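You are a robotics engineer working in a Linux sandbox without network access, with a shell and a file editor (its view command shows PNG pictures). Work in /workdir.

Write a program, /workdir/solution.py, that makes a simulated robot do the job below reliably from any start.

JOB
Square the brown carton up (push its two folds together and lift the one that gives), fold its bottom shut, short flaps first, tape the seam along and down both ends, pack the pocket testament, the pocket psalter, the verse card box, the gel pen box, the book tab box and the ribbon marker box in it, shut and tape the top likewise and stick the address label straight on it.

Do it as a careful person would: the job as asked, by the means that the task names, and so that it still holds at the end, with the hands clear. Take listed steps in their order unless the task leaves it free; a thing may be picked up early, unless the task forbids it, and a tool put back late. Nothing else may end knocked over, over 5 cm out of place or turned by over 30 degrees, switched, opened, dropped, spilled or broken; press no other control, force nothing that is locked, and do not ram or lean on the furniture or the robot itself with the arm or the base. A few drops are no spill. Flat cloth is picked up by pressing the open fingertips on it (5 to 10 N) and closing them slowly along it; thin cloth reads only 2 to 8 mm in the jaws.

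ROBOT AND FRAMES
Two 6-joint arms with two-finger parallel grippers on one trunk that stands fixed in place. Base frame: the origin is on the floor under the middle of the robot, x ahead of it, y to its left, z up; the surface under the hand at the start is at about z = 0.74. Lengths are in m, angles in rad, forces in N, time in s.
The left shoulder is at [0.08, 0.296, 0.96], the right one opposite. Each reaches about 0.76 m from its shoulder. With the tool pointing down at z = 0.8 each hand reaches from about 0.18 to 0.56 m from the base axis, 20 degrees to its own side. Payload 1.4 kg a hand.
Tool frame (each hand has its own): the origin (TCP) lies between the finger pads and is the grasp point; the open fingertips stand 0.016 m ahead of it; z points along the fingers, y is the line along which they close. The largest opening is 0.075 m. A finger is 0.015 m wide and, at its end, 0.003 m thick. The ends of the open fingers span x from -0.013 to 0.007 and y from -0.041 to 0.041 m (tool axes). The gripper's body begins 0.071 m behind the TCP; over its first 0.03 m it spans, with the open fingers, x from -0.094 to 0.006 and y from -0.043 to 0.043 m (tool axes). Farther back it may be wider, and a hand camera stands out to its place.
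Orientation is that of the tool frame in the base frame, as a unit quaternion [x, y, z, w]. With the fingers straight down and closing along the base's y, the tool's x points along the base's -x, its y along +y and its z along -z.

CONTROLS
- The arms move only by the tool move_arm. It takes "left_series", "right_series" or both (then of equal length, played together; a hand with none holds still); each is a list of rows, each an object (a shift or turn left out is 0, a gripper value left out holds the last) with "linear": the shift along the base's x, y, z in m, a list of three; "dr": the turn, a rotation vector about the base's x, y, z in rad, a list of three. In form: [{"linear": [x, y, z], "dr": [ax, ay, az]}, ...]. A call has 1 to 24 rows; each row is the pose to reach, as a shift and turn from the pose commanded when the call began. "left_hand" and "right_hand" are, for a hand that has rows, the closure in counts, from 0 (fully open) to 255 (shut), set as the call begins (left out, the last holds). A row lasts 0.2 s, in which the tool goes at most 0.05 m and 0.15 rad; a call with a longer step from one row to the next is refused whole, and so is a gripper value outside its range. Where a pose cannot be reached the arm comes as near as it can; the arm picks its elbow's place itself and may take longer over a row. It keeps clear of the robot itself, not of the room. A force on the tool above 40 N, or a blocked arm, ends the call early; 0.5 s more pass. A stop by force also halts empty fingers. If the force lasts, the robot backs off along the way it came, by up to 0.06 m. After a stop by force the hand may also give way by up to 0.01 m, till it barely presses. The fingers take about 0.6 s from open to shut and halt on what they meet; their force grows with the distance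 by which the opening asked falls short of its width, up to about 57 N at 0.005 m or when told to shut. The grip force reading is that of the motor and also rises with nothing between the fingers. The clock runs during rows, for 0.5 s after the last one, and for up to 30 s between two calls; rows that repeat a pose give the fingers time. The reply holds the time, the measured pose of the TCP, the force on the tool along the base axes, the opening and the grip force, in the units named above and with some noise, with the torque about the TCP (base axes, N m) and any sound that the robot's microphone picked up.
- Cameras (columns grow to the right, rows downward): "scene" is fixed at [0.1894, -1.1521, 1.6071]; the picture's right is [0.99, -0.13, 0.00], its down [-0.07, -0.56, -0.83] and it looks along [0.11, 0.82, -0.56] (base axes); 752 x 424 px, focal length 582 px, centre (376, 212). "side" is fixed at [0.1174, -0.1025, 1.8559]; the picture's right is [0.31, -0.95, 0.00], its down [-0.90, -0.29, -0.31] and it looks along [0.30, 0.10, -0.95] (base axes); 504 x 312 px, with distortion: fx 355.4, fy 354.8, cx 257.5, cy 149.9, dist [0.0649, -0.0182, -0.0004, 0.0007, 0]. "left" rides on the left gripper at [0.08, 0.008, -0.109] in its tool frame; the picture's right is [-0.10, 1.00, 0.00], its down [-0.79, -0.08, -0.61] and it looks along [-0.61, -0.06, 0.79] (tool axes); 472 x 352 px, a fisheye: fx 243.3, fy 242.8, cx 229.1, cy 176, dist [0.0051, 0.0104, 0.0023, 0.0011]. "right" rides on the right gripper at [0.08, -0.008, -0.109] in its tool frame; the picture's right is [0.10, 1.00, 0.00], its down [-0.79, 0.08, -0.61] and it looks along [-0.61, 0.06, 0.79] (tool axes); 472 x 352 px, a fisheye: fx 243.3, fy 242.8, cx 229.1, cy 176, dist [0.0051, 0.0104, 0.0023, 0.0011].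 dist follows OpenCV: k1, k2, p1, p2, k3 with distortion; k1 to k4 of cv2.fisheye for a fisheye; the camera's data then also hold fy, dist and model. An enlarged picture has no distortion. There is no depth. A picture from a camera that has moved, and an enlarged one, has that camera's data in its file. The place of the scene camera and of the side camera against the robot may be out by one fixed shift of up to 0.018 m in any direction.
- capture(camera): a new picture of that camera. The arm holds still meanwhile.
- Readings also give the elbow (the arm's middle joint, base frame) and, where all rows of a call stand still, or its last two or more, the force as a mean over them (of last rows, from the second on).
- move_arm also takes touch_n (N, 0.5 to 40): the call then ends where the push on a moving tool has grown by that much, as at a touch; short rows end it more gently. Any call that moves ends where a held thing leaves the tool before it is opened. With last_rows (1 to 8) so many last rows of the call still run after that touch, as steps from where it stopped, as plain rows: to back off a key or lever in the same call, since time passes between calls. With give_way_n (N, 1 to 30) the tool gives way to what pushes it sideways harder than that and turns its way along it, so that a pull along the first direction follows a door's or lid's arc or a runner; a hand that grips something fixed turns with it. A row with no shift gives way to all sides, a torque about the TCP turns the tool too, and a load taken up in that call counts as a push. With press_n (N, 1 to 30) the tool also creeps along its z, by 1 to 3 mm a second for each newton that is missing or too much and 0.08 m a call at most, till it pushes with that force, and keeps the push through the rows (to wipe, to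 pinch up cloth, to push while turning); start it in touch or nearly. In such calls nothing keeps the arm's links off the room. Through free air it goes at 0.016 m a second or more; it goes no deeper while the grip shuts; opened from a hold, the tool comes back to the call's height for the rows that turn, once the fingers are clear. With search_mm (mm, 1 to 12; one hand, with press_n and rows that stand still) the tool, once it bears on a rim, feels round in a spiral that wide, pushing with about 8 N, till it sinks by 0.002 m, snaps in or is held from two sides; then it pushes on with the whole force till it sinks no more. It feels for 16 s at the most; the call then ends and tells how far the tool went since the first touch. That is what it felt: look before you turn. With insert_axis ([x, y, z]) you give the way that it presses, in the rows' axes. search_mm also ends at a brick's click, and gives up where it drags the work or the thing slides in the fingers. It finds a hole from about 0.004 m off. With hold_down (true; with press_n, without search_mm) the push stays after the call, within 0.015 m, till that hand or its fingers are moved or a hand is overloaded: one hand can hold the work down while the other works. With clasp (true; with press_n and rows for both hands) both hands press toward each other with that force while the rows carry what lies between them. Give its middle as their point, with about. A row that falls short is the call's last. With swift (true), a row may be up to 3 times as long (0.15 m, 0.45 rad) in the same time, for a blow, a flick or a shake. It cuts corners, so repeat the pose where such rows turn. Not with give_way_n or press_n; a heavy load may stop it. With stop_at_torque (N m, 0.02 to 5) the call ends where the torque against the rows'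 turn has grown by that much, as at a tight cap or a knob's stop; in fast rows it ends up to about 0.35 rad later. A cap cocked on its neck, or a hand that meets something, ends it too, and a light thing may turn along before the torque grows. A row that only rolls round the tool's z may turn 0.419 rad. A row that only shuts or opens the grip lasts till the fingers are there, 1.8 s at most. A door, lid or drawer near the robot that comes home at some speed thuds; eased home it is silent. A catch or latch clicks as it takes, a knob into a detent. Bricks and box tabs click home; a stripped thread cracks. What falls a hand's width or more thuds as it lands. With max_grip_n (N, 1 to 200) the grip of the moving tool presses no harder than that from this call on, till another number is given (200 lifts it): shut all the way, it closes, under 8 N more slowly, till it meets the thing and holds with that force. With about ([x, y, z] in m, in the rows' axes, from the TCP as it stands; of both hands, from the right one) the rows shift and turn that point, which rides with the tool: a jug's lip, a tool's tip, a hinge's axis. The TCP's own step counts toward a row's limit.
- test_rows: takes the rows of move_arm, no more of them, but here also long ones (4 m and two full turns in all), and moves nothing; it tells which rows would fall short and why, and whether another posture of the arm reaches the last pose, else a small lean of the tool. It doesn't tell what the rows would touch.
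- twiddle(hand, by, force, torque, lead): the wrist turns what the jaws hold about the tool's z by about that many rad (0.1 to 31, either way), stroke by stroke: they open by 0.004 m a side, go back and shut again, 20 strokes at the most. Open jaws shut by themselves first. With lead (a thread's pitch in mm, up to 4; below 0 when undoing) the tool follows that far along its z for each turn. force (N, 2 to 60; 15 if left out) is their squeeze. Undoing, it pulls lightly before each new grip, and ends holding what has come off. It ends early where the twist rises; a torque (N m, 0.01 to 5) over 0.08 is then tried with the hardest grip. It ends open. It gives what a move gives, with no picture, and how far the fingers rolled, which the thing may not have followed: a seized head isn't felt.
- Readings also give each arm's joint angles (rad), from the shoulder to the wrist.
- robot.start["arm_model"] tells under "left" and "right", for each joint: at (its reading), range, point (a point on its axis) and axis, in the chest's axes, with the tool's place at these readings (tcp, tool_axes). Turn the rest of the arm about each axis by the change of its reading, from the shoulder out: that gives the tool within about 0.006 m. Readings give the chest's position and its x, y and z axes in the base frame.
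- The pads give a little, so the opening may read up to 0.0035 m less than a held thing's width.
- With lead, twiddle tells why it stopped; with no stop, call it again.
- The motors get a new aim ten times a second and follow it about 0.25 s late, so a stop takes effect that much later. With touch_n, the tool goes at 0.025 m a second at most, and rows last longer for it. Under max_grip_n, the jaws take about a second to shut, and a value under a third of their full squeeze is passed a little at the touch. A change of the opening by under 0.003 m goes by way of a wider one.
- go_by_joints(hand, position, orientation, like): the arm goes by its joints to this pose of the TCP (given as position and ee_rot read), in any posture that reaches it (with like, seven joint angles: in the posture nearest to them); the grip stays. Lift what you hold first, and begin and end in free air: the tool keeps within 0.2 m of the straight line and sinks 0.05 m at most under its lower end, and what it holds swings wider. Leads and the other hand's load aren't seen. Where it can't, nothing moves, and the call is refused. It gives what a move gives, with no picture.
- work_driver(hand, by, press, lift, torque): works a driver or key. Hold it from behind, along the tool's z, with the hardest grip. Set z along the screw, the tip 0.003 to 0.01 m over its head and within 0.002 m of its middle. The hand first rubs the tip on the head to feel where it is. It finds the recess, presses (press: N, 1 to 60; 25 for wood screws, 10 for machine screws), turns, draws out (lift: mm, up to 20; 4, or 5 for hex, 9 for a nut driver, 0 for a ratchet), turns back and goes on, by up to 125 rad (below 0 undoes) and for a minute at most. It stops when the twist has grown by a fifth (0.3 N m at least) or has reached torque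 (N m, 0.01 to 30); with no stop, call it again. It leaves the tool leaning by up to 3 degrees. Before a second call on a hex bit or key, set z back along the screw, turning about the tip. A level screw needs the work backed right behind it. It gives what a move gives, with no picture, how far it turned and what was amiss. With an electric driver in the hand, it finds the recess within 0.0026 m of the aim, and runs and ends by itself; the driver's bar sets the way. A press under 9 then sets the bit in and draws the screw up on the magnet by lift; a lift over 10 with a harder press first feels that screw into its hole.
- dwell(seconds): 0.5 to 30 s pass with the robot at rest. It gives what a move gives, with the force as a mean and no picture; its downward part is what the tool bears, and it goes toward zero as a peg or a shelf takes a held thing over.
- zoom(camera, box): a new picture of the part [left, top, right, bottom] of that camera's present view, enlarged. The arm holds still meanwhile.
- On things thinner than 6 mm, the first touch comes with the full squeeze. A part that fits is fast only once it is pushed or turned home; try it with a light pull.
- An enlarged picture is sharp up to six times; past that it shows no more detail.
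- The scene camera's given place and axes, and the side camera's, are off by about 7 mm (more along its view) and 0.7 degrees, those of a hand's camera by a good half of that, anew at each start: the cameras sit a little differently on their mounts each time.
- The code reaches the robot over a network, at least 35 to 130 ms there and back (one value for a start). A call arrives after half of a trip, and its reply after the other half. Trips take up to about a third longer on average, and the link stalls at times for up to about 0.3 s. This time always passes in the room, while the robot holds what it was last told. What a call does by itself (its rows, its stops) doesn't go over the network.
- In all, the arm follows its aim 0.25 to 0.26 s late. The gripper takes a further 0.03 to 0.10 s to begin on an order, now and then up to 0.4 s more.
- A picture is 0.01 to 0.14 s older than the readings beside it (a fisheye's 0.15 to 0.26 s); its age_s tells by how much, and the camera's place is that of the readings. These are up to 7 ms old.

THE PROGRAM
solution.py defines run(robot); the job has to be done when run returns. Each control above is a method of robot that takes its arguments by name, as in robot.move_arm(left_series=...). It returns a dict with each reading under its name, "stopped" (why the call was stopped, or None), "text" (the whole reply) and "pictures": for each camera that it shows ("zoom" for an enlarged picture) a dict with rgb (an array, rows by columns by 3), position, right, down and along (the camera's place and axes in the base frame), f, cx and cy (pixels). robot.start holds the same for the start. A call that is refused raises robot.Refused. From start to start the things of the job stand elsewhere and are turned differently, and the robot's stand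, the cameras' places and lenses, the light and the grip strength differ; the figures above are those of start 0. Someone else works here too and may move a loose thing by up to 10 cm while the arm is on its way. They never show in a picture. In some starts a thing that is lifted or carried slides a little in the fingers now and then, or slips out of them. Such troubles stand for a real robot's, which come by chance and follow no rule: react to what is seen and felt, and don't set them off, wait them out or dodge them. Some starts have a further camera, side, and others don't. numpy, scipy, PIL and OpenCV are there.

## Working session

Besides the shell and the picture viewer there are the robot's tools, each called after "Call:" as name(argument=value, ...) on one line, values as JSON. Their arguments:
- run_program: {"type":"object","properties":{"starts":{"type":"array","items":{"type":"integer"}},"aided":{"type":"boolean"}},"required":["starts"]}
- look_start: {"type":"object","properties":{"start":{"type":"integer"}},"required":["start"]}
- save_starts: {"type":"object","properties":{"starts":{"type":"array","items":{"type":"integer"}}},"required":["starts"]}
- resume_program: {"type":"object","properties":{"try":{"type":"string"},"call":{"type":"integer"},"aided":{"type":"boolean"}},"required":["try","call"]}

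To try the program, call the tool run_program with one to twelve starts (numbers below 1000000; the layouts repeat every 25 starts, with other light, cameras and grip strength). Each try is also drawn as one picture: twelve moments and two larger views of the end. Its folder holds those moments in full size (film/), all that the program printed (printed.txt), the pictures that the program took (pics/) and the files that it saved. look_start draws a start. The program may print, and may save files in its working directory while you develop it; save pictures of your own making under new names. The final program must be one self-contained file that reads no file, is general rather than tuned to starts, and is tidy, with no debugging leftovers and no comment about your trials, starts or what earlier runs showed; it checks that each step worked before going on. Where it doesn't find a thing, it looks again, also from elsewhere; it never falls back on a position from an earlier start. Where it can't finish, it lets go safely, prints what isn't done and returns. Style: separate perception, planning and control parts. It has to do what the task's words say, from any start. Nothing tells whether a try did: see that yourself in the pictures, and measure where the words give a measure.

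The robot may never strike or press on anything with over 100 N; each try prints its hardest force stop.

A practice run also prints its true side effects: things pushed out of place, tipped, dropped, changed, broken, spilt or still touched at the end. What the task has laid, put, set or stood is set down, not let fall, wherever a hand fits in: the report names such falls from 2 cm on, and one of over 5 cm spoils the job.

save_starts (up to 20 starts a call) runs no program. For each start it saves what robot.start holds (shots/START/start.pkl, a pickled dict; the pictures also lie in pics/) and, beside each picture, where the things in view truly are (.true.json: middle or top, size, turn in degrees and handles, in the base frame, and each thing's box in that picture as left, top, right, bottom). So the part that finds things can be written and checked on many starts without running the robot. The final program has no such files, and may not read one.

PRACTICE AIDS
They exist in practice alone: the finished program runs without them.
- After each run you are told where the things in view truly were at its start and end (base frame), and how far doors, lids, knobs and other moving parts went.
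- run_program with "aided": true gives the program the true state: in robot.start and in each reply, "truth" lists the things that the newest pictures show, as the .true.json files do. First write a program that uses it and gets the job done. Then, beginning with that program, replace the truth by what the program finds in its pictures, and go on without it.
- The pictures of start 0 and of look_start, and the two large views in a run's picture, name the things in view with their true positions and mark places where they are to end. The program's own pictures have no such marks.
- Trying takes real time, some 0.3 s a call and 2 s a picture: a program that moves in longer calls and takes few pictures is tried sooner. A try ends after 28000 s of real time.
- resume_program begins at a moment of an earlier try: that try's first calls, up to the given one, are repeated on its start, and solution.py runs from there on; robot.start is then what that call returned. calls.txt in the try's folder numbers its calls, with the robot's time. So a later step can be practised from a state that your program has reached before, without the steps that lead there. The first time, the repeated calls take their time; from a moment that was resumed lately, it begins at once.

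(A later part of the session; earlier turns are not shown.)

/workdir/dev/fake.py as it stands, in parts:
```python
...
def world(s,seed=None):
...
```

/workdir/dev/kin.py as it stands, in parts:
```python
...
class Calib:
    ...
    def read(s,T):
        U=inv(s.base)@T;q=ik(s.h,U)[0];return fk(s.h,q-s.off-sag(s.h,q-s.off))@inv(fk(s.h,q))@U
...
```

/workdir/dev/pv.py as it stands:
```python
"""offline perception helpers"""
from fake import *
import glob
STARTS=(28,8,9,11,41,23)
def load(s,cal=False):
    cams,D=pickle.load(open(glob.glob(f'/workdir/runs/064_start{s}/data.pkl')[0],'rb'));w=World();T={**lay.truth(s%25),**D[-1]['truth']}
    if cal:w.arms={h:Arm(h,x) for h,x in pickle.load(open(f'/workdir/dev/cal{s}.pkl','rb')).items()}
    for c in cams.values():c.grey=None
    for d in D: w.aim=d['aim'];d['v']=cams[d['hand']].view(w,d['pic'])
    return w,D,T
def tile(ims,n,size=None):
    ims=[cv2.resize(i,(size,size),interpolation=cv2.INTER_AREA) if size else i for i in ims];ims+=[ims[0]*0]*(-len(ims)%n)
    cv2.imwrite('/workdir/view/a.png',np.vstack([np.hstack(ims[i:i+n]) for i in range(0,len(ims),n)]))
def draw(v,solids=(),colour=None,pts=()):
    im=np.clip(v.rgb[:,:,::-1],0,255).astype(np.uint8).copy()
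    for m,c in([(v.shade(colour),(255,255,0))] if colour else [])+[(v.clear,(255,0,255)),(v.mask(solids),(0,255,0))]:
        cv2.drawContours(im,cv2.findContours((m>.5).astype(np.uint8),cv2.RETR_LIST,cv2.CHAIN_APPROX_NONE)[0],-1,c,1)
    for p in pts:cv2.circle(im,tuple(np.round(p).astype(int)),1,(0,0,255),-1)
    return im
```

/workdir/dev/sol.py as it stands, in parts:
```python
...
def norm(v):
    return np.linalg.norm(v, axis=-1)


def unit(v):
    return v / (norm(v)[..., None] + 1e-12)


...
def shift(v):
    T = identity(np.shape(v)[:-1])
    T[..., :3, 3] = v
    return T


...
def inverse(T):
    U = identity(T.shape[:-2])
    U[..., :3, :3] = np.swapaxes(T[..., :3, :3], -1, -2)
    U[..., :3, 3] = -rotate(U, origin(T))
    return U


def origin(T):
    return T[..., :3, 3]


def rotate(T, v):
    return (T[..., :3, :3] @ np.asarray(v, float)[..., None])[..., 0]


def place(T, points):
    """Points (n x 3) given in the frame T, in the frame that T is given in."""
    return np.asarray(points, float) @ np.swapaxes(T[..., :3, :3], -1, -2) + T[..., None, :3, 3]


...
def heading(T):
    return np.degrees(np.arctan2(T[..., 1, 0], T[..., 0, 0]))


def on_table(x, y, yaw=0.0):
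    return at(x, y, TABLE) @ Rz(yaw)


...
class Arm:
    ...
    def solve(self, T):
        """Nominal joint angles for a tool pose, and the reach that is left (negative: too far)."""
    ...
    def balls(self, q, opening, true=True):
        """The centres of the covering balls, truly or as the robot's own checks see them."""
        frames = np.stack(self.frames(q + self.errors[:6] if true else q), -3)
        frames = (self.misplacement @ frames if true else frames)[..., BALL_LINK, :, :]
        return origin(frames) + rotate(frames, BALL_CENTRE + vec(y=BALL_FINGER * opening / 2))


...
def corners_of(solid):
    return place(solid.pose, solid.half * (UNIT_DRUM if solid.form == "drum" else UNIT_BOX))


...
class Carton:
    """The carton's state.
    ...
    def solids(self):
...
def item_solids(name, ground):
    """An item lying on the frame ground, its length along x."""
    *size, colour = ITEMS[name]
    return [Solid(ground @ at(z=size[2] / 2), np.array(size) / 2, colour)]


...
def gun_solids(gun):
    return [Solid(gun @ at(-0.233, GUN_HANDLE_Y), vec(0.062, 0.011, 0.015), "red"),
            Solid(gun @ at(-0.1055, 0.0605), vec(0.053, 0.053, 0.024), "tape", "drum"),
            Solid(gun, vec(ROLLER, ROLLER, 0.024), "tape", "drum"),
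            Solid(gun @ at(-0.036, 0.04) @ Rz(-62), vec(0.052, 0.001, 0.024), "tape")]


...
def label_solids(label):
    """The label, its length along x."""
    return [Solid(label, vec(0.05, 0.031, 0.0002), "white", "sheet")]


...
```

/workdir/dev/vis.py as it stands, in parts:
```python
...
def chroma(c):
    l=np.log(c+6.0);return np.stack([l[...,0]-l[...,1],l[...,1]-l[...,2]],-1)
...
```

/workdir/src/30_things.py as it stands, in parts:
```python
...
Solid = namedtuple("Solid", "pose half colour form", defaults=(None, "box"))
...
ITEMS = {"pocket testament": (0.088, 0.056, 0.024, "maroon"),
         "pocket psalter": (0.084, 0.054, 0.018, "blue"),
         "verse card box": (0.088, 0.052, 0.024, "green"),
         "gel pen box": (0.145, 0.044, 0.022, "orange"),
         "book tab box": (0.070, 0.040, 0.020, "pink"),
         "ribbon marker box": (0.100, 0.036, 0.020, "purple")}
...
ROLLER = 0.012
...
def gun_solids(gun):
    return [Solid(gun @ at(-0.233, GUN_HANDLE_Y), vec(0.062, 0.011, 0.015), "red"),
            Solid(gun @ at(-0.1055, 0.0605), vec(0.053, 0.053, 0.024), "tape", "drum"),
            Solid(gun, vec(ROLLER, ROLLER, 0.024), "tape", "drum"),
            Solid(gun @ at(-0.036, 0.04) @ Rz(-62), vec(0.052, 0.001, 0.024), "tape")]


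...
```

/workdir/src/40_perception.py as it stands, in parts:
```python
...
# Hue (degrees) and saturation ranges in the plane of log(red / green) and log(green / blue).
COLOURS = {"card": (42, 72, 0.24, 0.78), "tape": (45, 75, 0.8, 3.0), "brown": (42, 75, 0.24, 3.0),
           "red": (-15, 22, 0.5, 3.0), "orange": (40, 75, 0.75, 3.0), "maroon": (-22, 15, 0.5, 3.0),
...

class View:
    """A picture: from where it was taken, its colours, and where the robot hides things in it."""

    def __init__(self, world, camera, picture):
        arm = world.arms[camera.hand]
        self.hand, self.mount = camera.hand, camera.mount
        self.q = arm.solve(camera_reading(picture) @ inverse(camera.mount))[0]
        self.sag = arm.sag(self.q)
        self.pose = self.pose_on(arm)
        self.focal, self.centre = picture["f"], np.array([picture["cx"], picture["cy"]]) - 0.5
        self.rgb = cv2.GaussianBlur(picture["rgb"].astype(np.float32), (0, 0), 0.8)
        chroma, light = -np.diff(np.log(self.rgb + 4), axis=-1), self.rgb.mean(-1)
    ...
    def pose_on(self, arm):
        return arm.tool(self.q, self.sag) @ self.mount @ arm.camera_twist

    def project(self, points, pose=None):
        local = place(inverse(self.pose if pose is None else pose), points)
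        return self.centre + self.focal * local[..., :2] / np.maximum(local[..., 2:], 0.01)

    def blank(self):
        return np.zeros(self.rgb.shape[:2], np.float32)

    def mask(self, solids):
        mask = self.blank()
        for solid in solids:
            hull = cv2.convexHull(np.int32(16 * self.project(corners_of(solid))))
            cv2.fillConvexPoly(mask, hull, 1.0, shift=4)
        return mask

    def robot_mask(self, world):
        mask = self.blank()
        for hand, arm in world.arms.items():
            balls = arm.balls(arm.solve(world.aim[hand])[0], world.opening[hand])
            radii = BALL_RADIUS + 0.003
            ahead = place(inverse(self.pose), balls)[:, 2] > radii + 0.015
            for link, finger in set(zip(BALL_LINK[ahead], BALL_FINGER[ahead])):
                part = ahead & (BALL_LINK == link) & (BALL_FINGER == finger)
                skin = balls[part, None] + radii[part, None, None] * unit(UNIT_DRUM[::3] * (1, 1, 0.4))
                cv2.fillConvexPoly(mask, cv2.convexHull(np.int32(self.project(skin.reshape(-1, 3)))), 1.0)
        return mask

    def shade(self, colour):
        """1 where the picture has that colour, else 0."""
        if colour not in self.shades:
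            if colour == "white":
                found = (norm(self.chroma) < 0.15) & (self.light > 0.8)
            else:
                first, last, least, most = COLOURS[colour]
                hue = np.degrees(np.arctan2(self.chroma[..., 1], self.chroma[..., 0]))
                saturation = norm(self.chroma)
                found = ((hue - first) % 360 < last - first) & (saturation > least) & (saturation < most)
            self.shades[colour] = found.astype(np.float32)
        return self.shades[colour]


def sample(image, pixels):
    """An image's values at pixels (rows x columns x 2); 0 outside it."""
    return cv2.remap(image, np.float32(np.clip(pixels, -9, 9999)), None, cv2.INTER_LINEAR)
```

View /workdir/view/a.png

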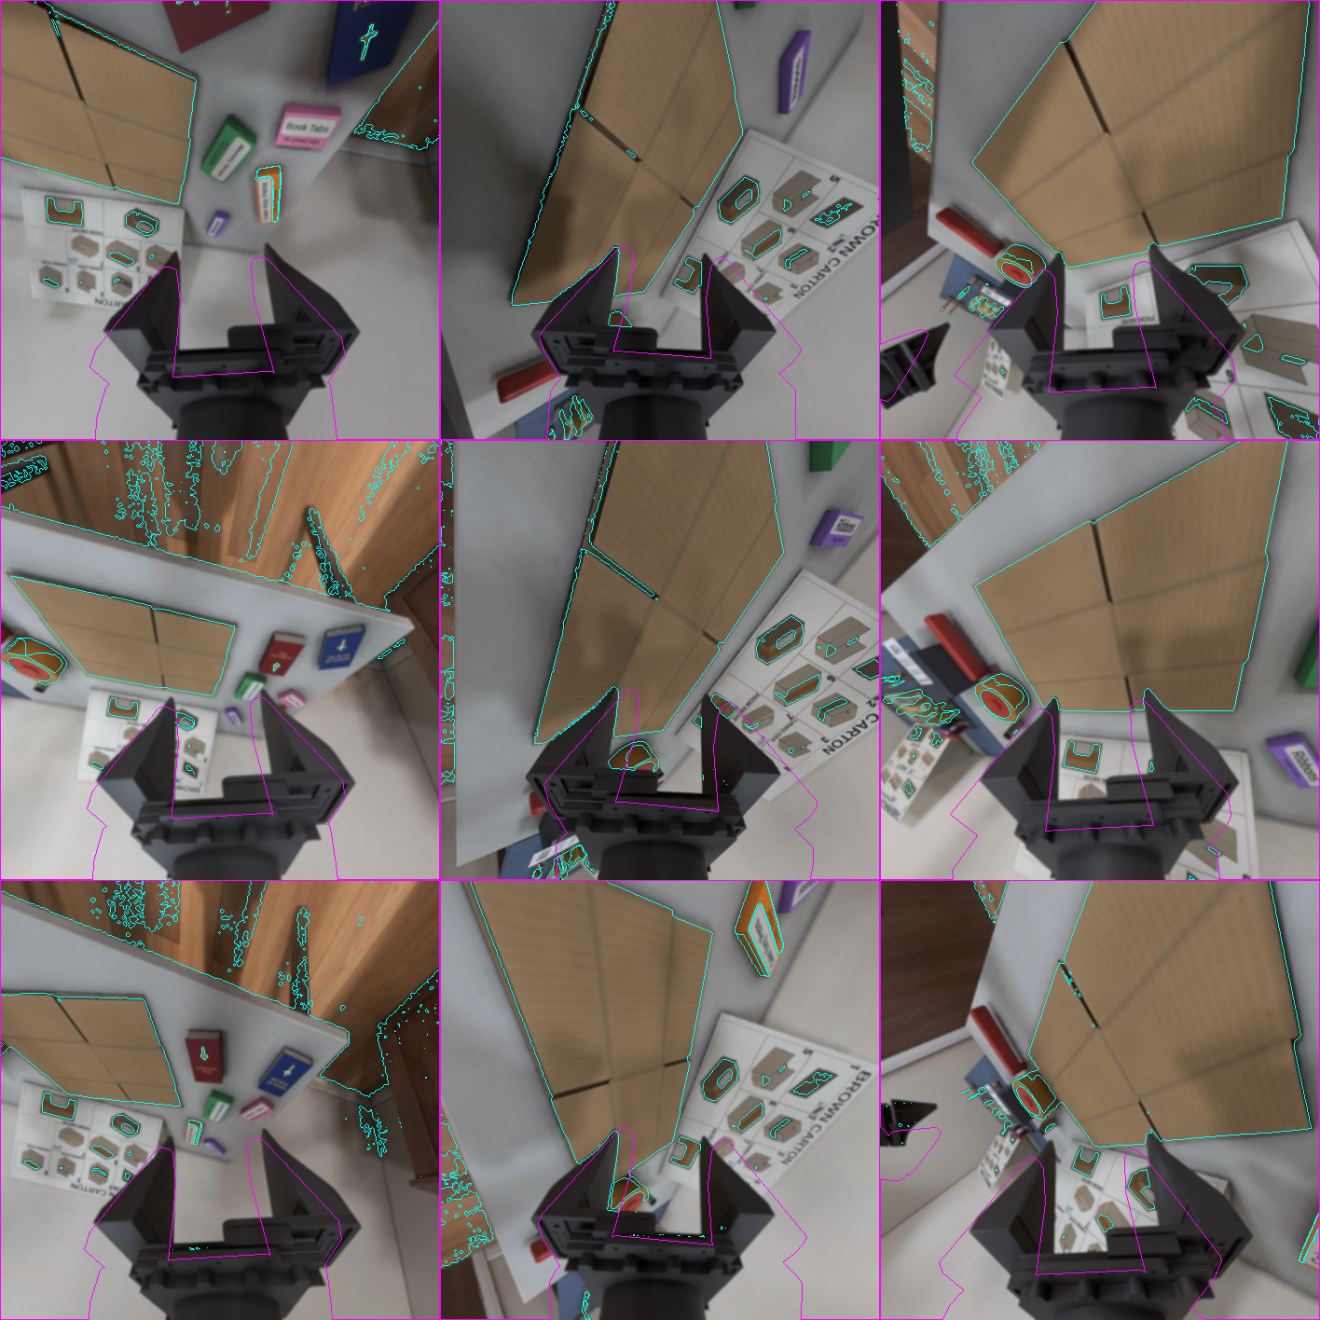

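```bash
cd /workdir; sed -i 's/"card": (42, 72, 0.24, 0.78), "tape": (45, 75, 0.8, 3.0), "brown": (42, 75, 0.24, 3.0)/"card": (47, 70, 0.2, 0.58), "tape": (45, 75, 0.6, 3.0), "brown": (47, 75, 0.2, 3.0)/' src/40_perception.py; cat > src/42_fitting.py <<'E'
def search(views, model, guess, reach, spin):
    """The pose on the table, near the guess, at which model(pose) best covers its colours."""
    rims = {}
    for solid in model(np.eye(4)):
        if solid.colour:
            u = np.linspace(-1, 1, 5)
            rim = UNIT_DRUM[30::4] if solid.form == "drum" else np.vstack(
                [vec(u, -1, 1), vec(u, 1, 1), vec([-1, 1], 0, 1)])
            inner = place(solid.pose, rim * np.maximum(solid.half - 0.002, 0))
            rims[solid.colour] = np.vstack([rims.get(solid.colour, np.zeros((0, 3))), inner])
    points = np.vstack(list(rims.values()))
    middle = points.mean(0) * (1, 1, 0)
    outward = 0.012 + 0.1 * norm(points - middle).max()

    def score(poses):
        total = 0.0
        for view in views:
            for colour, inner in rims.items():
                outer = inner + outward * unit((inner - inner.mean(0)) * (1, 1, 0))
                vote = (view.shade(colour) - 0.4) * view.clear
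                total += (sample(vote, view.project(place(poses, inner))).sum(1)
                          - 0.5 * sample(view.shade(colour), view.project(place(poses, outer))).sum(1))
        return total

    random, limit = np.random.default_rng(0), np.array([reach, reach, spin])
    trials = random.uniform(-limit, limit, (int(1000 + 60000 * reach), 3))
    for spread in (0.012, 0.008, 0.005, 0.003, 0.0015, 0.0):
        poses = guess @ shift(middle + trials * (1, 1, 0)) @ Rz(trials[:, 2]) @ shift(-middle)
        best = np.argsort(-np.concatenate([score(part) for part in np.array_split(poses, 10)]))[:25]
        steps = random.normal(0, spread * np.array([1, 1, 25 / outward]), (24, 25, 3))
        trials = np.vstack([trials[best], *np.clip(trials[best] + steps, -limit, limit)])
    return poses[best[0]]


# Points of a model's outline, as weights of its corners, with the edges found for them.
Edges = namedtuple("Edges", "weights pixels normals sought")


def all_corners(solids):
    return np.concatenate([corners_of(solid) for solid in solids])


def outline(view, solids, colour):
    """The points at which that colour should end in the view, and the directions out of it."""
    corners = all_corners(solids)
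    pixels, basis = view.project(corners), np.eye(len(corners))
    weights, normals, first = [], [], 0
    for solid in solids:
        own = first + np.arange(len(corners_of(solid)))
        first = own[-1] + 1
        if solid.colour != colour:
            continue
        if solid.form == "sheet":       # its rim is dark, so only the face in view counts
            own = own[4:] if place(inverse(solid.pose), [origin(view.pose)])[0, 2] > 0 else own[:4]
        ring = own[cv2.convexHull(np.float32(pixels[own]), returnPoints=False)[:, 0]]
        for a, b in zip(ring, np.roll(ring, -1)):
            count = int(min(norm(pixels[b] - pixels[a]) / 5 + 0.5, norm(corners[b] - corners[a]) / 0.005))
            share = (np.arange(count)[:, None] + 0.5) / max(count, 1)
            weights.append((1 - share) * basis[a] + share * basis[b])
            normals.append(np.tile(unit(pixels[b] - pixels[a])[::-1] * (1, -1), (count, 1)))
    weights, normals = np.vstack(weights), np.vstack(normals)
    probes = view.project(weights @ corners)[None] + np.array([-5, 2, 4, 7])[:, None, None] * normals
    faces = [s._replace(half=s.half * (1, 1, s.form != "sheet")) for s in solids if s.colour == colour]
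    free = (sample(view.mask(faces), probes[2:]).max(0) < 0.5) & (sample(view.clear, probes).min(0) > 0.5)
    return weights[free], normals[free]


def find_edges(view, solids, reach):
    """Look across the model's outline, up to reach pixels far, for where its colours do end."""
    corners, found, sought = all_corners(solids), [], 0
    across = np.arange(-reach - 4, reach + 4.1, 0.5)
    for colour in {solid.colour for solid in solids} - {None}:
        weights, normals = outline(view, solids, colour)
        if not len(weights):
            continue
        lines = view.project(weights @ corners)[:, None] + across[:, None] * normals[:, None]
        sums = np.cumsum(sample(view.shade(colour), lines), 1)
        drop = (2 * sums[:, 8:-8] - sums[:, 2:-14] - sums[:, 14:-2]) / 6
        rows, best = np.arange(len(lines)), (drop - 0.15 * np.abs(across[8:-8]) / reach).argmax(1)
        window = lines[rows[:, None], best[:, None] + np.arange(2, 16)]
        rgb = sample(view.rgb, window)
        strength = rgb.mean(-1) if colour == "white" else np.ptp(rgb, axis=-1)
        slope = np.maximum(-np.diff(strength), 1e-3)[..., None] ** 2
        pixels = (slope * (window[:, 1:] + window[:, :-1]) / 2).sum(1) / slope.sum(1)
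        good = (drop[rows, best] > 0.5) & (sample(view.clear, window).min(1) > 0.5)
        found.append((weights[good], pixels[good], normals[good]))
        sought += len(lines)
    nothing = (np.zeros((0, len(corners))), np.zeros((0, 2)), np.zeros((0, 2)))
    return Edges(*(np.vstack(column) for column in zip(nothing, *found)), sought)


def misfit(view, edges, corners, pose=None):
    return ((view.project(edges.weights @ corners, pose) - edges.pixels) * edges.normals).sum(1)


def refine(views, model, spread, reaches=(12, 6, 4)):
    """The small changes x for which model(x) fits the edges, and the share of them that agree."""
    x = np.zeros(len(spread))
    for reach in reaches:
        edges = [find_edges(view, model(x), reach) for view in views]

        def residuals(x):
            corners = all_corners(model(x))
            return np.concatenate([misfit(*pair, corners) for pair in zip(views, edges)] + [x / spread])

        fit = least_squares(residuals, x, x_scale=spread, loss="cauchy", f_scale=reach / 4, max_nfev=15)
        x = fit.x
    return x, (np.abs(fit.fun[:-len(x)]) < 3).sum() / max(sum(e.sought for e in edges), 25)


def nudged(pose, x):
    return pose @ at(x[0], x[1]) @ Rz(x[2])


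def locate(views, model, guess, reach, spin):
    """The pose of a rigid thing that lies on the table, and how well it fits (0 to 1)."""
    pose = search(views, model, guess, reach, spin)
    x, quality = refine(views, lambda x: model(nudged(pose, x)), [0.01, 0.01, 5])
    return nudged(pose, x), quality


def flat_solids(ground):
    """The upper layer of the flat carton."""
    return Carton(ground).solids()[3:9]


def calibrate(views, guess):
    """Both arms' errors and the flat carton's pose, such that all views of it agree."""
    spread = np.r_[Arm.ERROR_SPREAD, Arm.ERROR_SPREAD, 0.1, 0.1, 20]

    def unpack(x):
        return {"left": Arm("left", x[:18]), "right": Arm("right", x[18:36])}, nudged(guess, x[36:])

    def residuals(x):
        arms, ground = unpack(x)
        corners = all_corners(flat_solids(ground))
        misfits = np.concatenate([misfit(view, found, corners, view.pose_on(arms[view.hand]))
                                  for view, found in zip(views, edges)])
        return np.r_[0.3 * misfits / (1 + (4 * misfits / reach) ** 2) ** 0.4, x / spread]

    x = np.zeros(len(spread))
    grounds = [search([view], flat_solids, guess, 0.07, 15) for view in views]
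    for reach in (25, 14, 7, 4, 3):
        edges = [find_edges(view, flat_solids(ground), reach) for view, ground in zip(views, grounds)]
        x = least_squares(residuals, x, x_scale=spread, max_nfev=8).x
        arms, ground = unpack(x)
        grounds = [ground] * len(views)
        for view in views:
            view.pose = view.pose_on(arms[view.hand])
    corners = all_corners(flat_solids(ground))
    qualities = [(np.abs(misfit(view, found, corners)) < 2).sum() / max(found.sought, 25)
                 for view, found in zip(views, edges)]
    return arms, ground, np.array(qualities)
E
cat > /tmp/a.py <<'E'
from pv import *
ims=[]
for s in STARTS:
    w,D,T=load(s);c=T['brown carton'];G=on_table(*c['centre'][:2],c['yaw']+90);t=time.time()
    g=search([D[0]['v'],D[1]['v']],flat_solids,on_table(.41,.03),.2,40);e0=(origin(g)-origin(G))[:2]*1e3,heading(g)-heading(G)
    V=[d['v'] for d in D if d['name']=='cal'];t1=time.time();arms,g,q=calibrate(V,g)
    print(s,e0[0].round(),round(e0[1]),'->',((origin(g)-origin(G))[:2]*1e3).round(1),round(heading(g)-heading(G),1),np.sort(q)[[0,1,9]].round(2),round(t1-t,1),round(time.time()-t1,1),'chi',[np.abs(a.errors/a.ERROR_SPREAD).max().round(1) for a in arms.values()])
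    pickle.dump({h:a.errors for h,a in arms.items()},open(f'/workdir/dev/cal{s}.pkl','wb'))
    if s in(8,41):
        w,D,T=load(s,1)
        ims+=[draw(D[i]['v'],flat_solids(g),pts=find_edges(D[i]['v'],flat_solids(g),3).pixels) for i in(5,9,17)]
tile(ims,3,440)
E
tools/py /tmp/a.py
```

```text
28 [-17.  11.] 4 -> [3.5 1.5] -0.3 [0.42 0.49 0.76] 0.3 5.4 chi [np.float64(1.3), np.float64(1.7)]
8 [-30.  13.] 0 -> [ 6.1 -0. ] -0.2 [0.59 0.65 0.8 ] 0.2 5.4 chi [np.float64(1.2), np.float64(1.4)]
9 [-19.   2.] 0 -> [-4.9  0.5] 0.5 [0.59 0.6  0.77] 0.2 5.4 chi [np.float64(1.3), np.float64(0.8)]
11 [19. -5.] -2 -> [-23.5  -3.2] 0.5 [0.53 0.59 0.81] 0.2 5.4 chi [np.float64(1.4), np.float64(1.4)]
41 [-31.  13.] -2 -> [ 9.4 -1.7] 1.2 [0.57 0.59 0.74] 0.2 5.4 chi [np.float64(2.1), np.float64(1.8)]
23 [  2. -29.] -2 -> [-8.6  1.7] 1.3 [0.51 0.57 0.78] 0.2 5.2 chi [np.float64(0.9), np.float64(1.1)]
```

View /workdir/view/a.png

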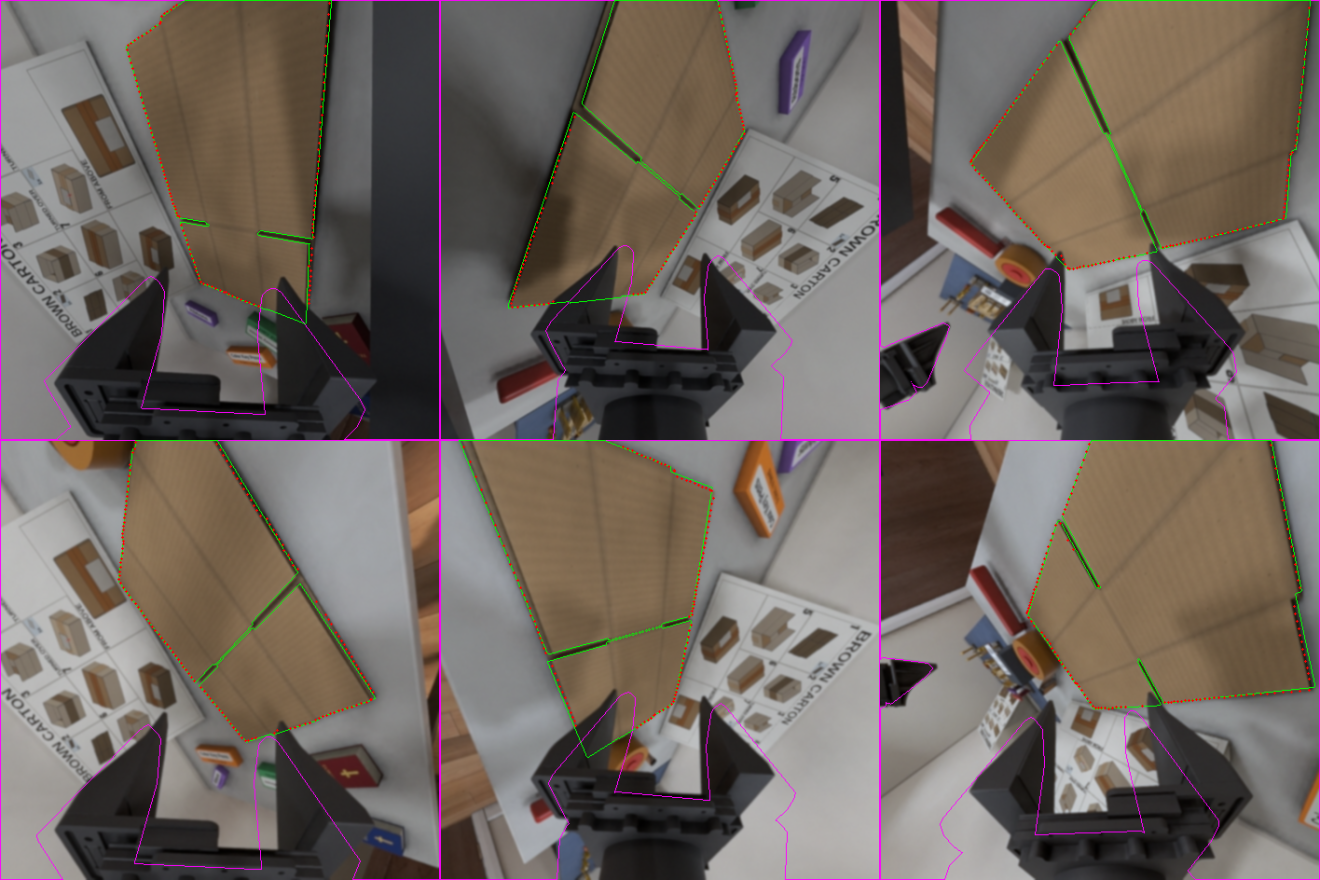

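```bash
cd /workdir; python3 - <<'E'
p='src/40_perception.py';s=open(p).read()
s=s.replace("            balls = arm.balls(arm.solve(world.aim[hand])[0], world.opening[hand])\n            radii = BALL_RADIUS + 0.003\n","            own = hand == self.hand\n            balls = arm.balls(self.q if own else arm.solve(world.aim[hand])[0], world.opening[hand])\n            radii = BALL_RADIUS + (0.004 if own else 0.01)\n")
open(p,'w').write(s)
E
cat > /tmp/c.py <<'E'
from pv import *
for s in STARTS:
    w,D,T=load(s);c=T['brown carton'];G=on_table(*c['centre'][:2],c['yaw']+90)
    arms,g,q=calibrate([d['v'] for d in D if d['name']=='cal'],G);K=G@inverse(g);o={}
    for h,a in arms.items():
        M=inverse(a.foot)@K@a.misplacement@a.foot;x=a.errors.copy();x[6:9]=origin(M);x[9:12]=Rotation.from_matrix(M[:3,:3]).as_rotvec();o[h]=x
    pickle.dump(o,open(f'/workdir/dev/cal{s}.pkl','wb'))
E
tools/py /tmp/c.py
cat > /tmp/a.py <<'E'
from pv import *
ims=[];C={}
def add(k,v,P):
    u=v.project(P)[None];ok=sample(v.clear,u)[0]>.9
    if ok.mean()>.5:
        c=np.c_[sample(v.chroma.astype(np.float32),u)[0],sample(v.light,u)[0]][ok];C.setdefault(k,[]).append(c)
u=np.linspace(-1,1,9)
for s in STARTS:
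    w,D,T=load(s,1);t=T['red tape gun'];gun=shift(t['centre'])@Rz(t['yaw'])@at(.1415,-.0505);l=T['address label'];L=shift(l['centre'])@Rz(l['yaw']+90)
    I={n:item_solids(n,on_table(*T[n]['centre'][:2],T[n]['yaw']+90))[0] for n in ITEMS}
    for d in D:
        v=d['v']
        if d['name'] in ITEMS:
            S=I[d['name']];add(d['name'],v,place(S.pose,np.vstack([vec(u,1,1),vec(u,-1,1)])*(S.half-[.003,.002,0])))
        if d['name']=='gun':
            add('handle',v,place(gun,vec(-.233+.05*u,.0335,.012)));add('roll',v,place(gun,vec(-.1055+.046*cos(u*160),.0605+.046*sin(u*160),.024)));add('hub',v,place(gun,vec(-.1055+.025*cos(u*160),.0605+.025*sin(u*160),.024)))
        if d['name']=='label':
            add('label',v,place(L,np.vstack([vec(.045*u,.028),vec(.045*u,-.028)])));add('feeder',v,place(L,vec(.07,.03*u)));add('table',v,place(L,vec(-.09,.03*u,-.03)))
        if s in(8,41) and (d['name'] in('gun','label') or d is D[-1]):ims.append(draw(v,list(I.values())+gun_solids(gun)+label_solids(L)))
for k,c in C.items():
    c=np.vstack(c);print(k,np.percentile((np.degrees(np.arctan2(c[:,1],c[:,0]))+160)%360-160,[5,20,50,80,95]).round(),np.percentile(norm(c[:,:2]),[5,20,50,95]).round(2),np.percentile(c[:,2],[5,50,95]).round(2))
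tile(ims,3,472)
E
tools/py /tmp/a.py
```

```text
handle [-4. -3.  2.  4.  4.] [0.53 0.62 0.76 0.94] [0.49 0.64 0.8 ]
roll [58. 60. 61. 62. 63.] [0.73 0.78 0.8  0.86] [0.51 0.64 0.72]
hub [3. 4. 5. 5. 6.] [0.95 0.96 1.   1.06] [0.44 0.57 0.64]
label [-141. -133. -123. -116. -102.] [0.01 0.01 0.02 0.09] [0.53 1.26 1.41]
feeder [-131. -129. -126. -122. -119.] [0.1  0.11 0.12 0.15] [0.39 0.46 0.48]
table [-154. -145. -120.  177.  197.] [0.01 0.01 0.01 0.03] [0.91 1.02 1.15]
pocket testament [-30.  -9.  -7.  -5.  -3.] [0.04 0.58 0.68 0.85] [0.21 0.44 0.66]
gel pen box [-78.  34.  50.  58. 168.] [0.01 0.01 0.33 0.98] [0.46 0.75 1.25]
verse card box [136. 146. 148. 149. 150.] [0.22 0.27 0.59 0.75] [0.43 0.6  0.76]
ribbon marker box [-74. -71. -67. -65. -64.] [0.02 0.23 0.45 0.68] [0.65 0.86 0.99]
pocket psalter [-129. -115. -114. -109. -107.] [0.03 0.14 0.27 0.64] [0.42 0.44 0.78]
book tab box [-54. -48. -28. -28. -22.] [0.03 0.03 0.27 0.54] [0.54 0.77 0.98]
```

View /workdir/view/a.png

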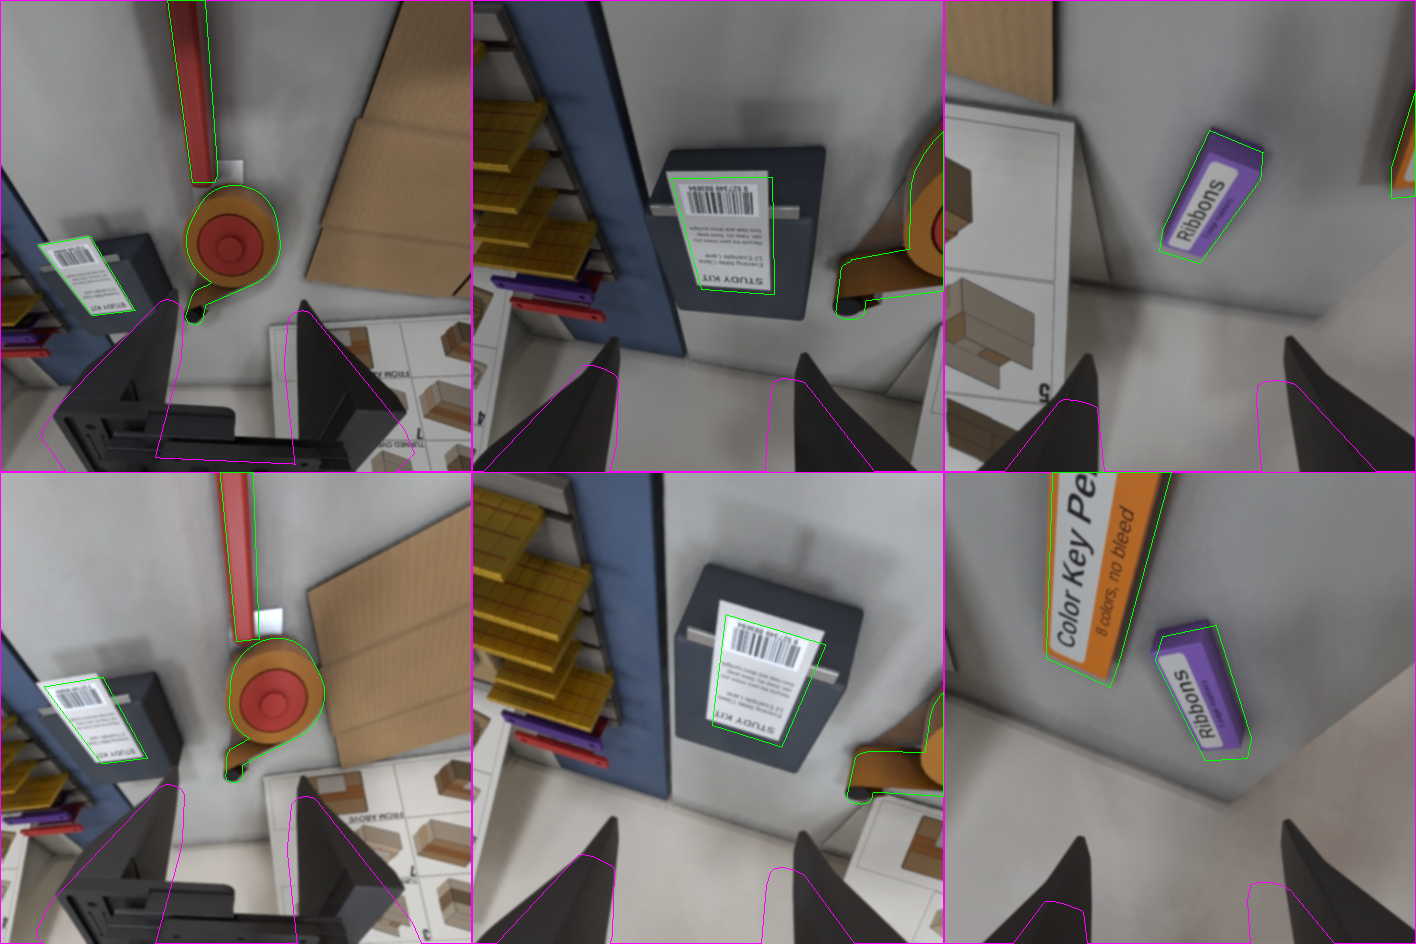

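```bash
cd /workdir; python3 - <<'E'
p='src/40_perception.py';s=open(p).read()
s=s.replace("            balls = arm.balls(self.q if own else arm.solve(world.aim[hand])[0], world.opening[hand])\n","            q = self.q if own else arm.solve(world.aim[hand])[0]\n            balls = arm.balls(q + arm.sag(q), world.opening[hand])\n")
a=s.index('COLOURS = ');b=s.index('\n\n\nclass View')
s=s[:a]+'''COLOURS = {"card": (47, 75, 0.2, 3.0), "tape": (50, 75, 0.55, 3.0), "red": (-12, 22, 0.4, 3.0),
           "orange": (38, 65, 0.72, 3.0), "maroon": (-19, 12, 0.4, 3.0), "pink": (-46, -19, 0.22, 0.8),
           "purple": (-90, -52, 0.26, 3.0), "blue": (-135, -95, 0.3, 3.0), "green": (120, 180, 0.25, 3.0)}'''+s[b:]
s=s.replace("            self.shades[colour] = found.astype(np.float32)\n","""            found = found.astype(np.uint8)
            if any(colour in item for item in ITEMS.values()):      # cover the print on the goods
                for patch in cv2.findContours(found, cv2.RETR_EXTERNAL, cv2.CHAIN_APPROX_SIMPLE)[0]:
                    cv2.fillConvexPoly(found, cv2.convexHull(patch), 1)
            self.shades[colour] = found.astype(np.float32)
""")
open(p,'w').write(s)
p='src/30_things.py';s=open(p).read()
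s=s.replace('''            Solid(gun, vec(ROLLER''','''            Solid(gun @ at(-0.1055, 0.0605, 0.0245), vec(0.038, 0.038, 0.0005), "red", "drum"),
            Solid(gun, vec(ROLLER''')
open(p,'w').write(s)
E
cat > /tmp/a.py <<'E'
from pv import *
ims=[];C={}
def err(A,B,m=360):return '%d,%d,%d'%(*((origin(A)-origin(B))[:2]*1e3).round(),round((heading(A)-heading(B)+m/2)%m-m/2))
for s in STARTS:
    w,D,T=load(s,1);t=T['red tape gun'];gun=shift(t['centre'])@Rz(t['yaw'])@at(.1415,-.0505);l=T['address label'];L=shift(l['centre'])@Rz(l['yaw']+90)
    V=lambda n:[d['v'] for d in D if d['name']==n];t0=time.time()
    g,q=locate(V('gun'),gun_solids,at(.05,-.07)@gun,.15,40);o=[f'gun {err(g,gun)} {q:.2f}']
    l,q=locate(V('gun'),label_solids,at(.05,-.03)@L,.12,30);o+=[f'lab {err(l,L)} {q:.2f}']
    l,q=locate(V('label'),label_solids,at(.05,-.03)@L,.12,30);o+=[f'{err(l,L)} {q:.2f}']
    S=gun_solids(g)+label_solids(l)
    for n in ITEMS:
        G=on_table(*T[n]['centre'][:2],T[n]['yaw']+90);g,q=locate(V('items'),partial(item_solids,n),on_table(.48,.28),.3,90);o+=[f'|{n.split()[-2][:3]} {err(g,G,180)} {q:.2f}']
        if V(n):g,q=locate(V(n),partial(item_solids,n),g,.12,90);o+=[f'({err(g,G,180)} {q:.2f})']
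        S+=item_solids(n,g)
    print(s,*o,round(time.time()-t0))
    if s in(28,41):ims+=[draw(v,S,c) for v,c in zip(V('label')+V('items'),('white','maroon','orange'))]
tile(ims,3,400)
E
tools/py /tmp/a.py
```

```text
28 gun 4,-4,-1 0.72 lab 0,-3,0 0.67 -42,-14,18 0.16 |poc -1,-4,0 1.00 (2,-5,0 0.97) |poc 0,-6,-1 0.83 |car -3,-5,-1 0.98 |pen -2,-6,1 0.81 (-1,-7,0 1.00) |tab -2,-4,-1 1.00 |mar -4,-6,0 1.00 1
8 gun -1,-5,-1 0.60 lab -1,-2,0 0.93 -4,-3,0 1.00 |poc -9,-22,-89 0.59 |poc -2,-3,-1 0.61 |car -1,-1,0 1.00 (0,-1,0 1.00) |pen -258,-272,-76 0.00 |tab -1,-2,0 1.00 |mar -1,0,0 0.98 (-3,0,1 0.84) 1
9 gun -1,-2,0 0.71 lab -1,-2,0 0.73 -71,-36,0 0.44 |poc 3,2,0 0.80 |poc 2,1,0 0.85 |car 3,2,0 1.00 (2,1,-1 0.97) |pen -428,-317,-73 0.00 |tab 2,1,-1 1.00 |mar 1,2,0 0.96 (0,2,0 0.82) 1
11 gun 3,0,0 0.76 lab -11,-2,-1 0.55 -68,-47,0 0.38 |poc 5,0,-1 0.85 |poc 4,2,0 0.71 (14,5,-1 0.79) |car 6,-1,0 0.94 |pen 5,-5,-1 0.58 |tab 5,-3,-1 1.00 (9,-2,-1 1.00) |mar 4,-2,-1 1.00 1
41 gun -1,-4,0 0.73 lab -3,-5,0 0.85 131,-39,-1 0.51 |poc 5,-2,-1 0.85 |poc 6,-2,0 0.78 |car 6,-2,0 1.00 (5,-3,0 0.98) |pen 1,17,12 0.57 |tab 5,-3,0 1.00 |mar 2,-4,0 0.78 (-7,-11,1 0.72) 1
23 gun -1,-3,-1 0.60 lab -3,-2,1 0.69 135,53,-7 0.35 |poc 12,3,0 0.88 (6,1,0 1.00) |poc 12,4,0 1.00 |car 11,3,-1 1.00 |pen -6,5,-12 0.44 (7,-12,0 0.66) |tab 12,2,0 1.00 |mar 8,2,-1 1.00 1
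```

View /workdir/view/a.png

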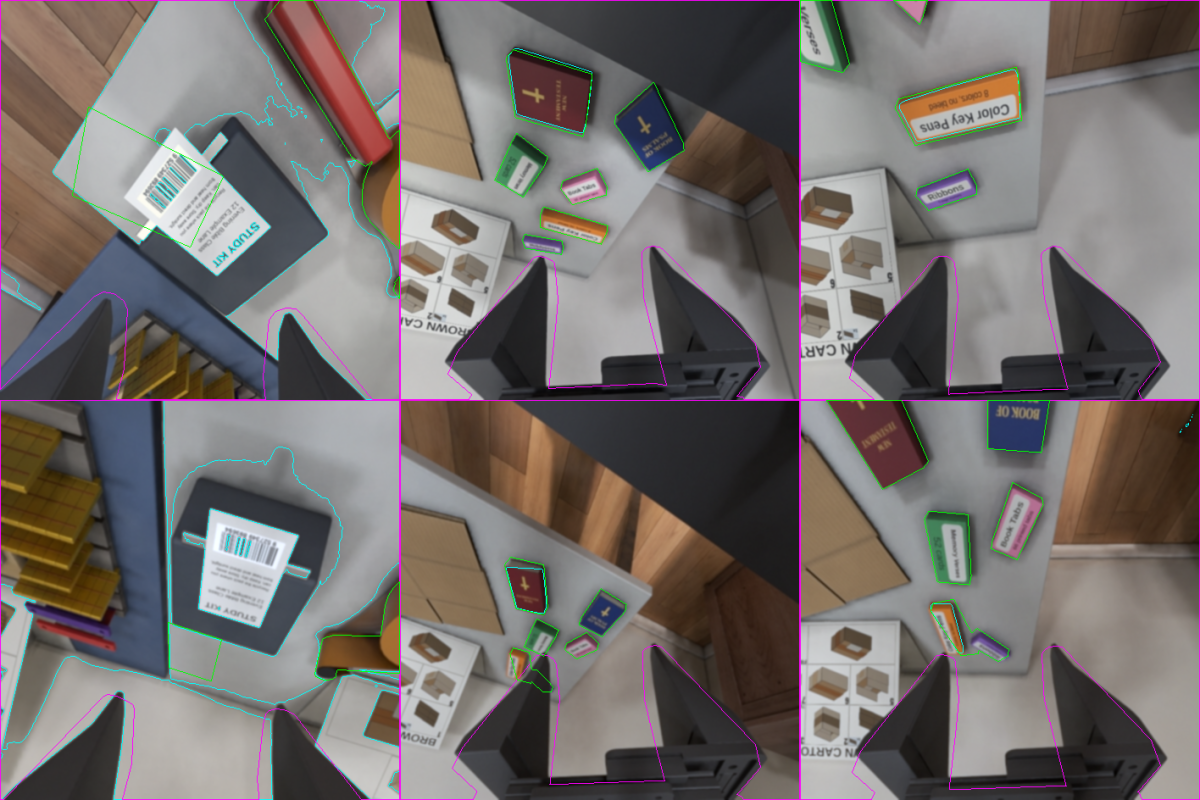

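```bash
cd /workdir; cat > /tmp/b.py <<'E'
from pv import *
for s in (11,23,41):
    w,D,T=load(s,1);c=T['brown carton'];G=on_table(*c['centre'][:2],c['yaw']+90);S=flat_solids(G);K=all_corners(S);R={}
    o=[]
    for d in D:
        v=d['v'];e=find_edges(v,S,8)
        if len(e.pixels)<15:continue
        m=misfit(v,e,K);o.append(f"{d['name'][0]}{np.median(abs(m)):.1f}")
        if d['name']!='cal':continue
        X=e.weights@K;P=place(inverse(G),X);cam=place(inverse(G),[origin(v.pose)])[0]
        for p,x,r,n in zip(P,X,m,e.normals):
            side='L' if p[1]>.1 else 'R' if p[1]<-.255 else ('s' if p[1]>-.04 else 'l')+'-+'[int(p[0]>0)]
            out={'L':vec(y=1),'R':vec(y=-1)}.get(side,vec(np.sign(p[0])));k=(v.project([x+rotate(G,out)*1e-3])-v.project([x]))[0]@n
            R.setdefault(side+('near' if (cam-p)@out>0 else 'far'),[]).append((-r/k,-r))
    print(s,*o);print('  ',*[f'{k}:{np.median(np.array(a)[:,0]):.1f}mm/{np.median(np.array(a)[:,1]):.1f}px({len(a)})' for k,a in sorted(R.items())])
E
tools/py /tmp/b.py
```

```text
11 w0.6 w1.2 c0.4 c0.4 c0.3 c0.3 c0.3 c1.1 c0.2 c0.3 c0.4 g1.3 c0.5 c0.3 c0.6 c0.5 c0.6 c0.8 c1.7 c0.3 c0.6 i2.6 i1.1 p1.1
   Lfar:-0.0mm/-0.0px(422) Lnear:0.4mm/1.7px(5) Rfar:0.0mm/0.1px(358) Rnear:-0.0mm/-0.1px(113) l+far:-0.2mm/-0.1px(447) l-far:-0.1mm/-0.0px(303) l-near:0.0mm/0.0px(253) s+far:0.4mm/0.2px(253) s-far:0.1mm/0.1px(154) s-near:3.3mm/4.7px(110)
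23 w0.9 w3.8 c0.2 c0.2 c0.5 c0.6 c0.4 c0.4 c0.5 c0.5 c0.3 g2.0 c0.6 c0.8 c0.5 c0.7 c0.6 c0.8 c0.5 c0.8 c1.1 i1.7 i2.9 p0.7 g5.5
   Lfar:-0.3mm/-0.2px(348) Lnear:-0.1mm/-0.3px(94) Rfar:-0.2mm/-0.1px(411) Rnear:2.0mm/6.9px(3) l+far:-0.1mm/-0.0px(403) l-far:-0.2mm/-0.2px(302) l-near:0.1mm/0.4px(150) s+far:0.3mm/0.2px(310) s+near:3.3mm/2.9px(1) s-far:0.2mm/0.1px(216) s-near:3.2mm/4.0px(152)
41 w1.9 w1.4 c0.3 c0.4 c0.8 c0.5 c0.8 c0.6 c0.4 c0.8 c0.7 g2.2 c0.7 c0.5 c0.4 c0.6 c0.5 c0.6 c0.5 c0.6 c0.5 i2.6 i2.6 v3.2
   Lfar:-0.6mm/-0.3px(336) Lnear:-0.3mm/-0.8px(85) Rfar:-0.2mm/-0.1px(362) Rnear:-0.4mm/-0.6px(21) l+far:-0.1mm/-0.0px(400) l-far:-0.2mm/-0.1px(261) l-near:-0.1mm/-0.2px(171) s+far:0.9mm/0.4px(330) s-far:0.3mm/0.4px(185) s-near:3.0mm/3.7px(188)
```

```bash
cd /workdir; python3 - <<'E'
p='src/42_fitting.py';s=open(p).read()
s=s.replace('''    """The upper layer of the flat carton."""
    return Carton(ground).solids()[3:9]
''','''    """The upper layer of the flat carton, and what sticks out of the lower one."""
    solids = Carton(ground).solids()
    return solids[3:9] + [flap._replace(pose=flap.pose @ at(y=0.033), half=flap.half - vec(y=0.039))
                          for flap in solids[1:3]]
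''')
open(p,'w').write(s)
p='src/40_perception.py';s=open(p).read()
s=s.replace('''    def robot_mask(self, world):
        mask = self.blank()
''','''    def robot_mask(self, world):
        rows, columns = np.indices(self.rgb.shape[:2])
        rays = vec(columns - self.centre[0], rows - self.centre[1], self.focal) @ self.pose[:3, :3].T
        rim = corners_of(STAND[0])[-1] - origin(self.pose)
        mask = np.float32(rays[..., 0] * rim[2] > rays[..., 2] * rim[0])
''')
open(p,'w').write(s)
E
sed -i "s/if d\['name'\]=='cal'\],G)/if d['name'] in('cal','wide')],G)/" /tmp/c.py; tools/py /tmp/c.py; tools/py /tmp/b.py | cut -c1-230; tools/py /tmp/a.py | cut -d'|' -f2- ; cat > /tmp/d.py <<'E'
from pv import *
for s in STARTS:
    w,D,T=load(s,1);n='gel pen box';S=item_solids(n,on_table(*T[n]['centre'][:2],T[n]['yaw']+90));v=[d['v'] for d in D if d['name']=='items'][1]
    c=v.chroma[v.mask(S)>0];c=c[norm(c)>.4];f=v.chroma[(v.mask(S)==0)&(norm(v.chroma)>.4)];h=np.degrees(np.arctan2(f[:,1],f[:,0]));f=f[(h>35)&(h<60)]
    print(s,np.percentile(np.degrees(np.arctan2(c[:,1],c[:,0])),[5,50,95]).round(),np.percentile(norm(c),[20,50,95]),'floor',np.percentile(norm(f),[50,90]) if len(f) else '')
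E
tools/py /tmp/d.py
```

```text
11 w0.3 w0.4 c0.4 c0.5 c0.4 c0.3 c0.4 c1.0 c0.3 c0.5 c0.5 g0.8 c0.5 c0.5 c0.5 c0.3 c0.5 c1.5 c0.6 c0.5 c0.6 i1.0 i0.6 p0.8
   Lfar:0.2mm/0.1px(530) Lnear:1.9mm/7.3px(4) Rfar:-0.2mm/-0.1px(356) Rnear:-0.0mm/-0.1px(113) l+far:-0.3mm/-0.1px(443) l-far:-0.0mm/-0.0px(305) l-near:0.1mm/0.1px(259) s+far:0.5mm/0.2px(493) s-far:-0.2mm/-0.2px(290) s-near:0.0mm/
23 w0.2 w0.4 c0.2 c0.4 c0.5 c0.6 c0.3 c0.5 c0.8 c0.5 c0.6 g0.5 c0.5 c1.0 c0.8 c0.4 c0.8 c0.5 c0.4 c0.5 c0.9 i1.0 i1.4 p0.9 g2.4
   Lfar:0.2mm/0.2px(498) Lnear:-0.1mm/-0.2px(97) Rfar:-0.2mm/-0.1px(410) Rnear:1.9mm/6.9px(9) l+far:-0.3mm/-0.1px(403) l+near:-39886385340429.2mm/2.1px(1) l-far:0.0mm/0.0px(272) l-near:0.5mm/0.8px(173) s+far:0.2mm/0.1px(620) s+nea
41 w0.4 w0.3 c0.4 c0.6 c0.9 c0.5 c0.3 c1.0 c0.7 c1.4 c0.7 g0.8 c0.6 c0.3 c0.5 c0.4 c0.8 c0.5 c0.4 c0.5 c1.0 i0.5 i0.6 v1.1
   Lfar:0.1mm/0.1px(472) Lnear:-0.1mm/-0.2px(85) Rfar:-0.2mm/-0.1px(361) Rnear:-0.1mm/-0.2px(21) l+far:-0.1mm/-0.0px(398) l-far:-0.1mm/-0.1px(262) l-near:0.1mm/0.2px(170) s+far:0.4mm/0.2px(654) s-far:0.1mm/0.1px(311) s-near:0.1mm/
poc 1,-3,0 1.00 (3,-3,0 0.97) |poc 2,-5,-1 0.81 |car 0,-3,-1 0.98 |pen 0,-4,1 0.81 (0,-6,0 0.89) |tab 0,-3,-1 1.00 |mar -2,-5,0 1.00 1
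poc 0,0,2 0.73 |poc -2,-2,0 0.85 |car 1,0,0 0.98 (1,-1,0 1.00) |pen -264,-296,-73 0.00 |tab -1,-1,0 1.00 |mar 0,0,0 0.98 (-1,0,1 0.92) 1
poc 1,1,0 0.80 |poc 0,1,0 0.86 |car 1,2,0 1.00 (1,1,-1 0.97) |pen -435,-302,-34 0.00 |tab 0,1,-1 1.00 |mar -2,2,0 0.94 (-4,-1,0 0.80) 1
poc -1,0,0 0.85 |poc -3,2,2 0.70 (6,2,0 0.79) |car -1,0,0 0.94 |pen -2,-2,0 0.60 |tab -2,-1,-1 1.00 (0,-1,0 1.00) |mar -3,1,-1 1.00 1
poc -1,-1,0 0.89 |poc -1,-1,0 0.82 |car -1,-2,0 1.00 (0,-2,0 0.98) |pen -9,19,16 0.57 |tab -2,-2,1 1.00 |mar -5,-1,0 0.78 (-13,-6,0 0.73) 1
poc 1,1,0 0.88 (0,-1,0 1.00) |poc 0,1,0 1.00 |car 1,2,-1 1.00 |pen -16,5,-13 0.45 (0,1,0 0.87) |tab 1,1,0 1.00 |mar -3,2,-1 1.00 1
28 [45. 54. 58.] [0.684 0.811 0.935] floor [0.489 0.58 ]
8 [43. 54. 58.] [0.618 0.83  0.967] floor [0.424 0.532]
9 [45. 55. 60.] [0.577 0.883 1.028] floor [0.441 0.523]
11 [41. 52. 58.] [0.552 0.823 1.01 ] floor [0.513 0.548]
41 [42. 55. 59.] [0.639 0.866 1.031] floor [0.476 0.568]
23 [46. 53. 57.] [0.69  0.82  0.935] floor [0.45  0.521]
```

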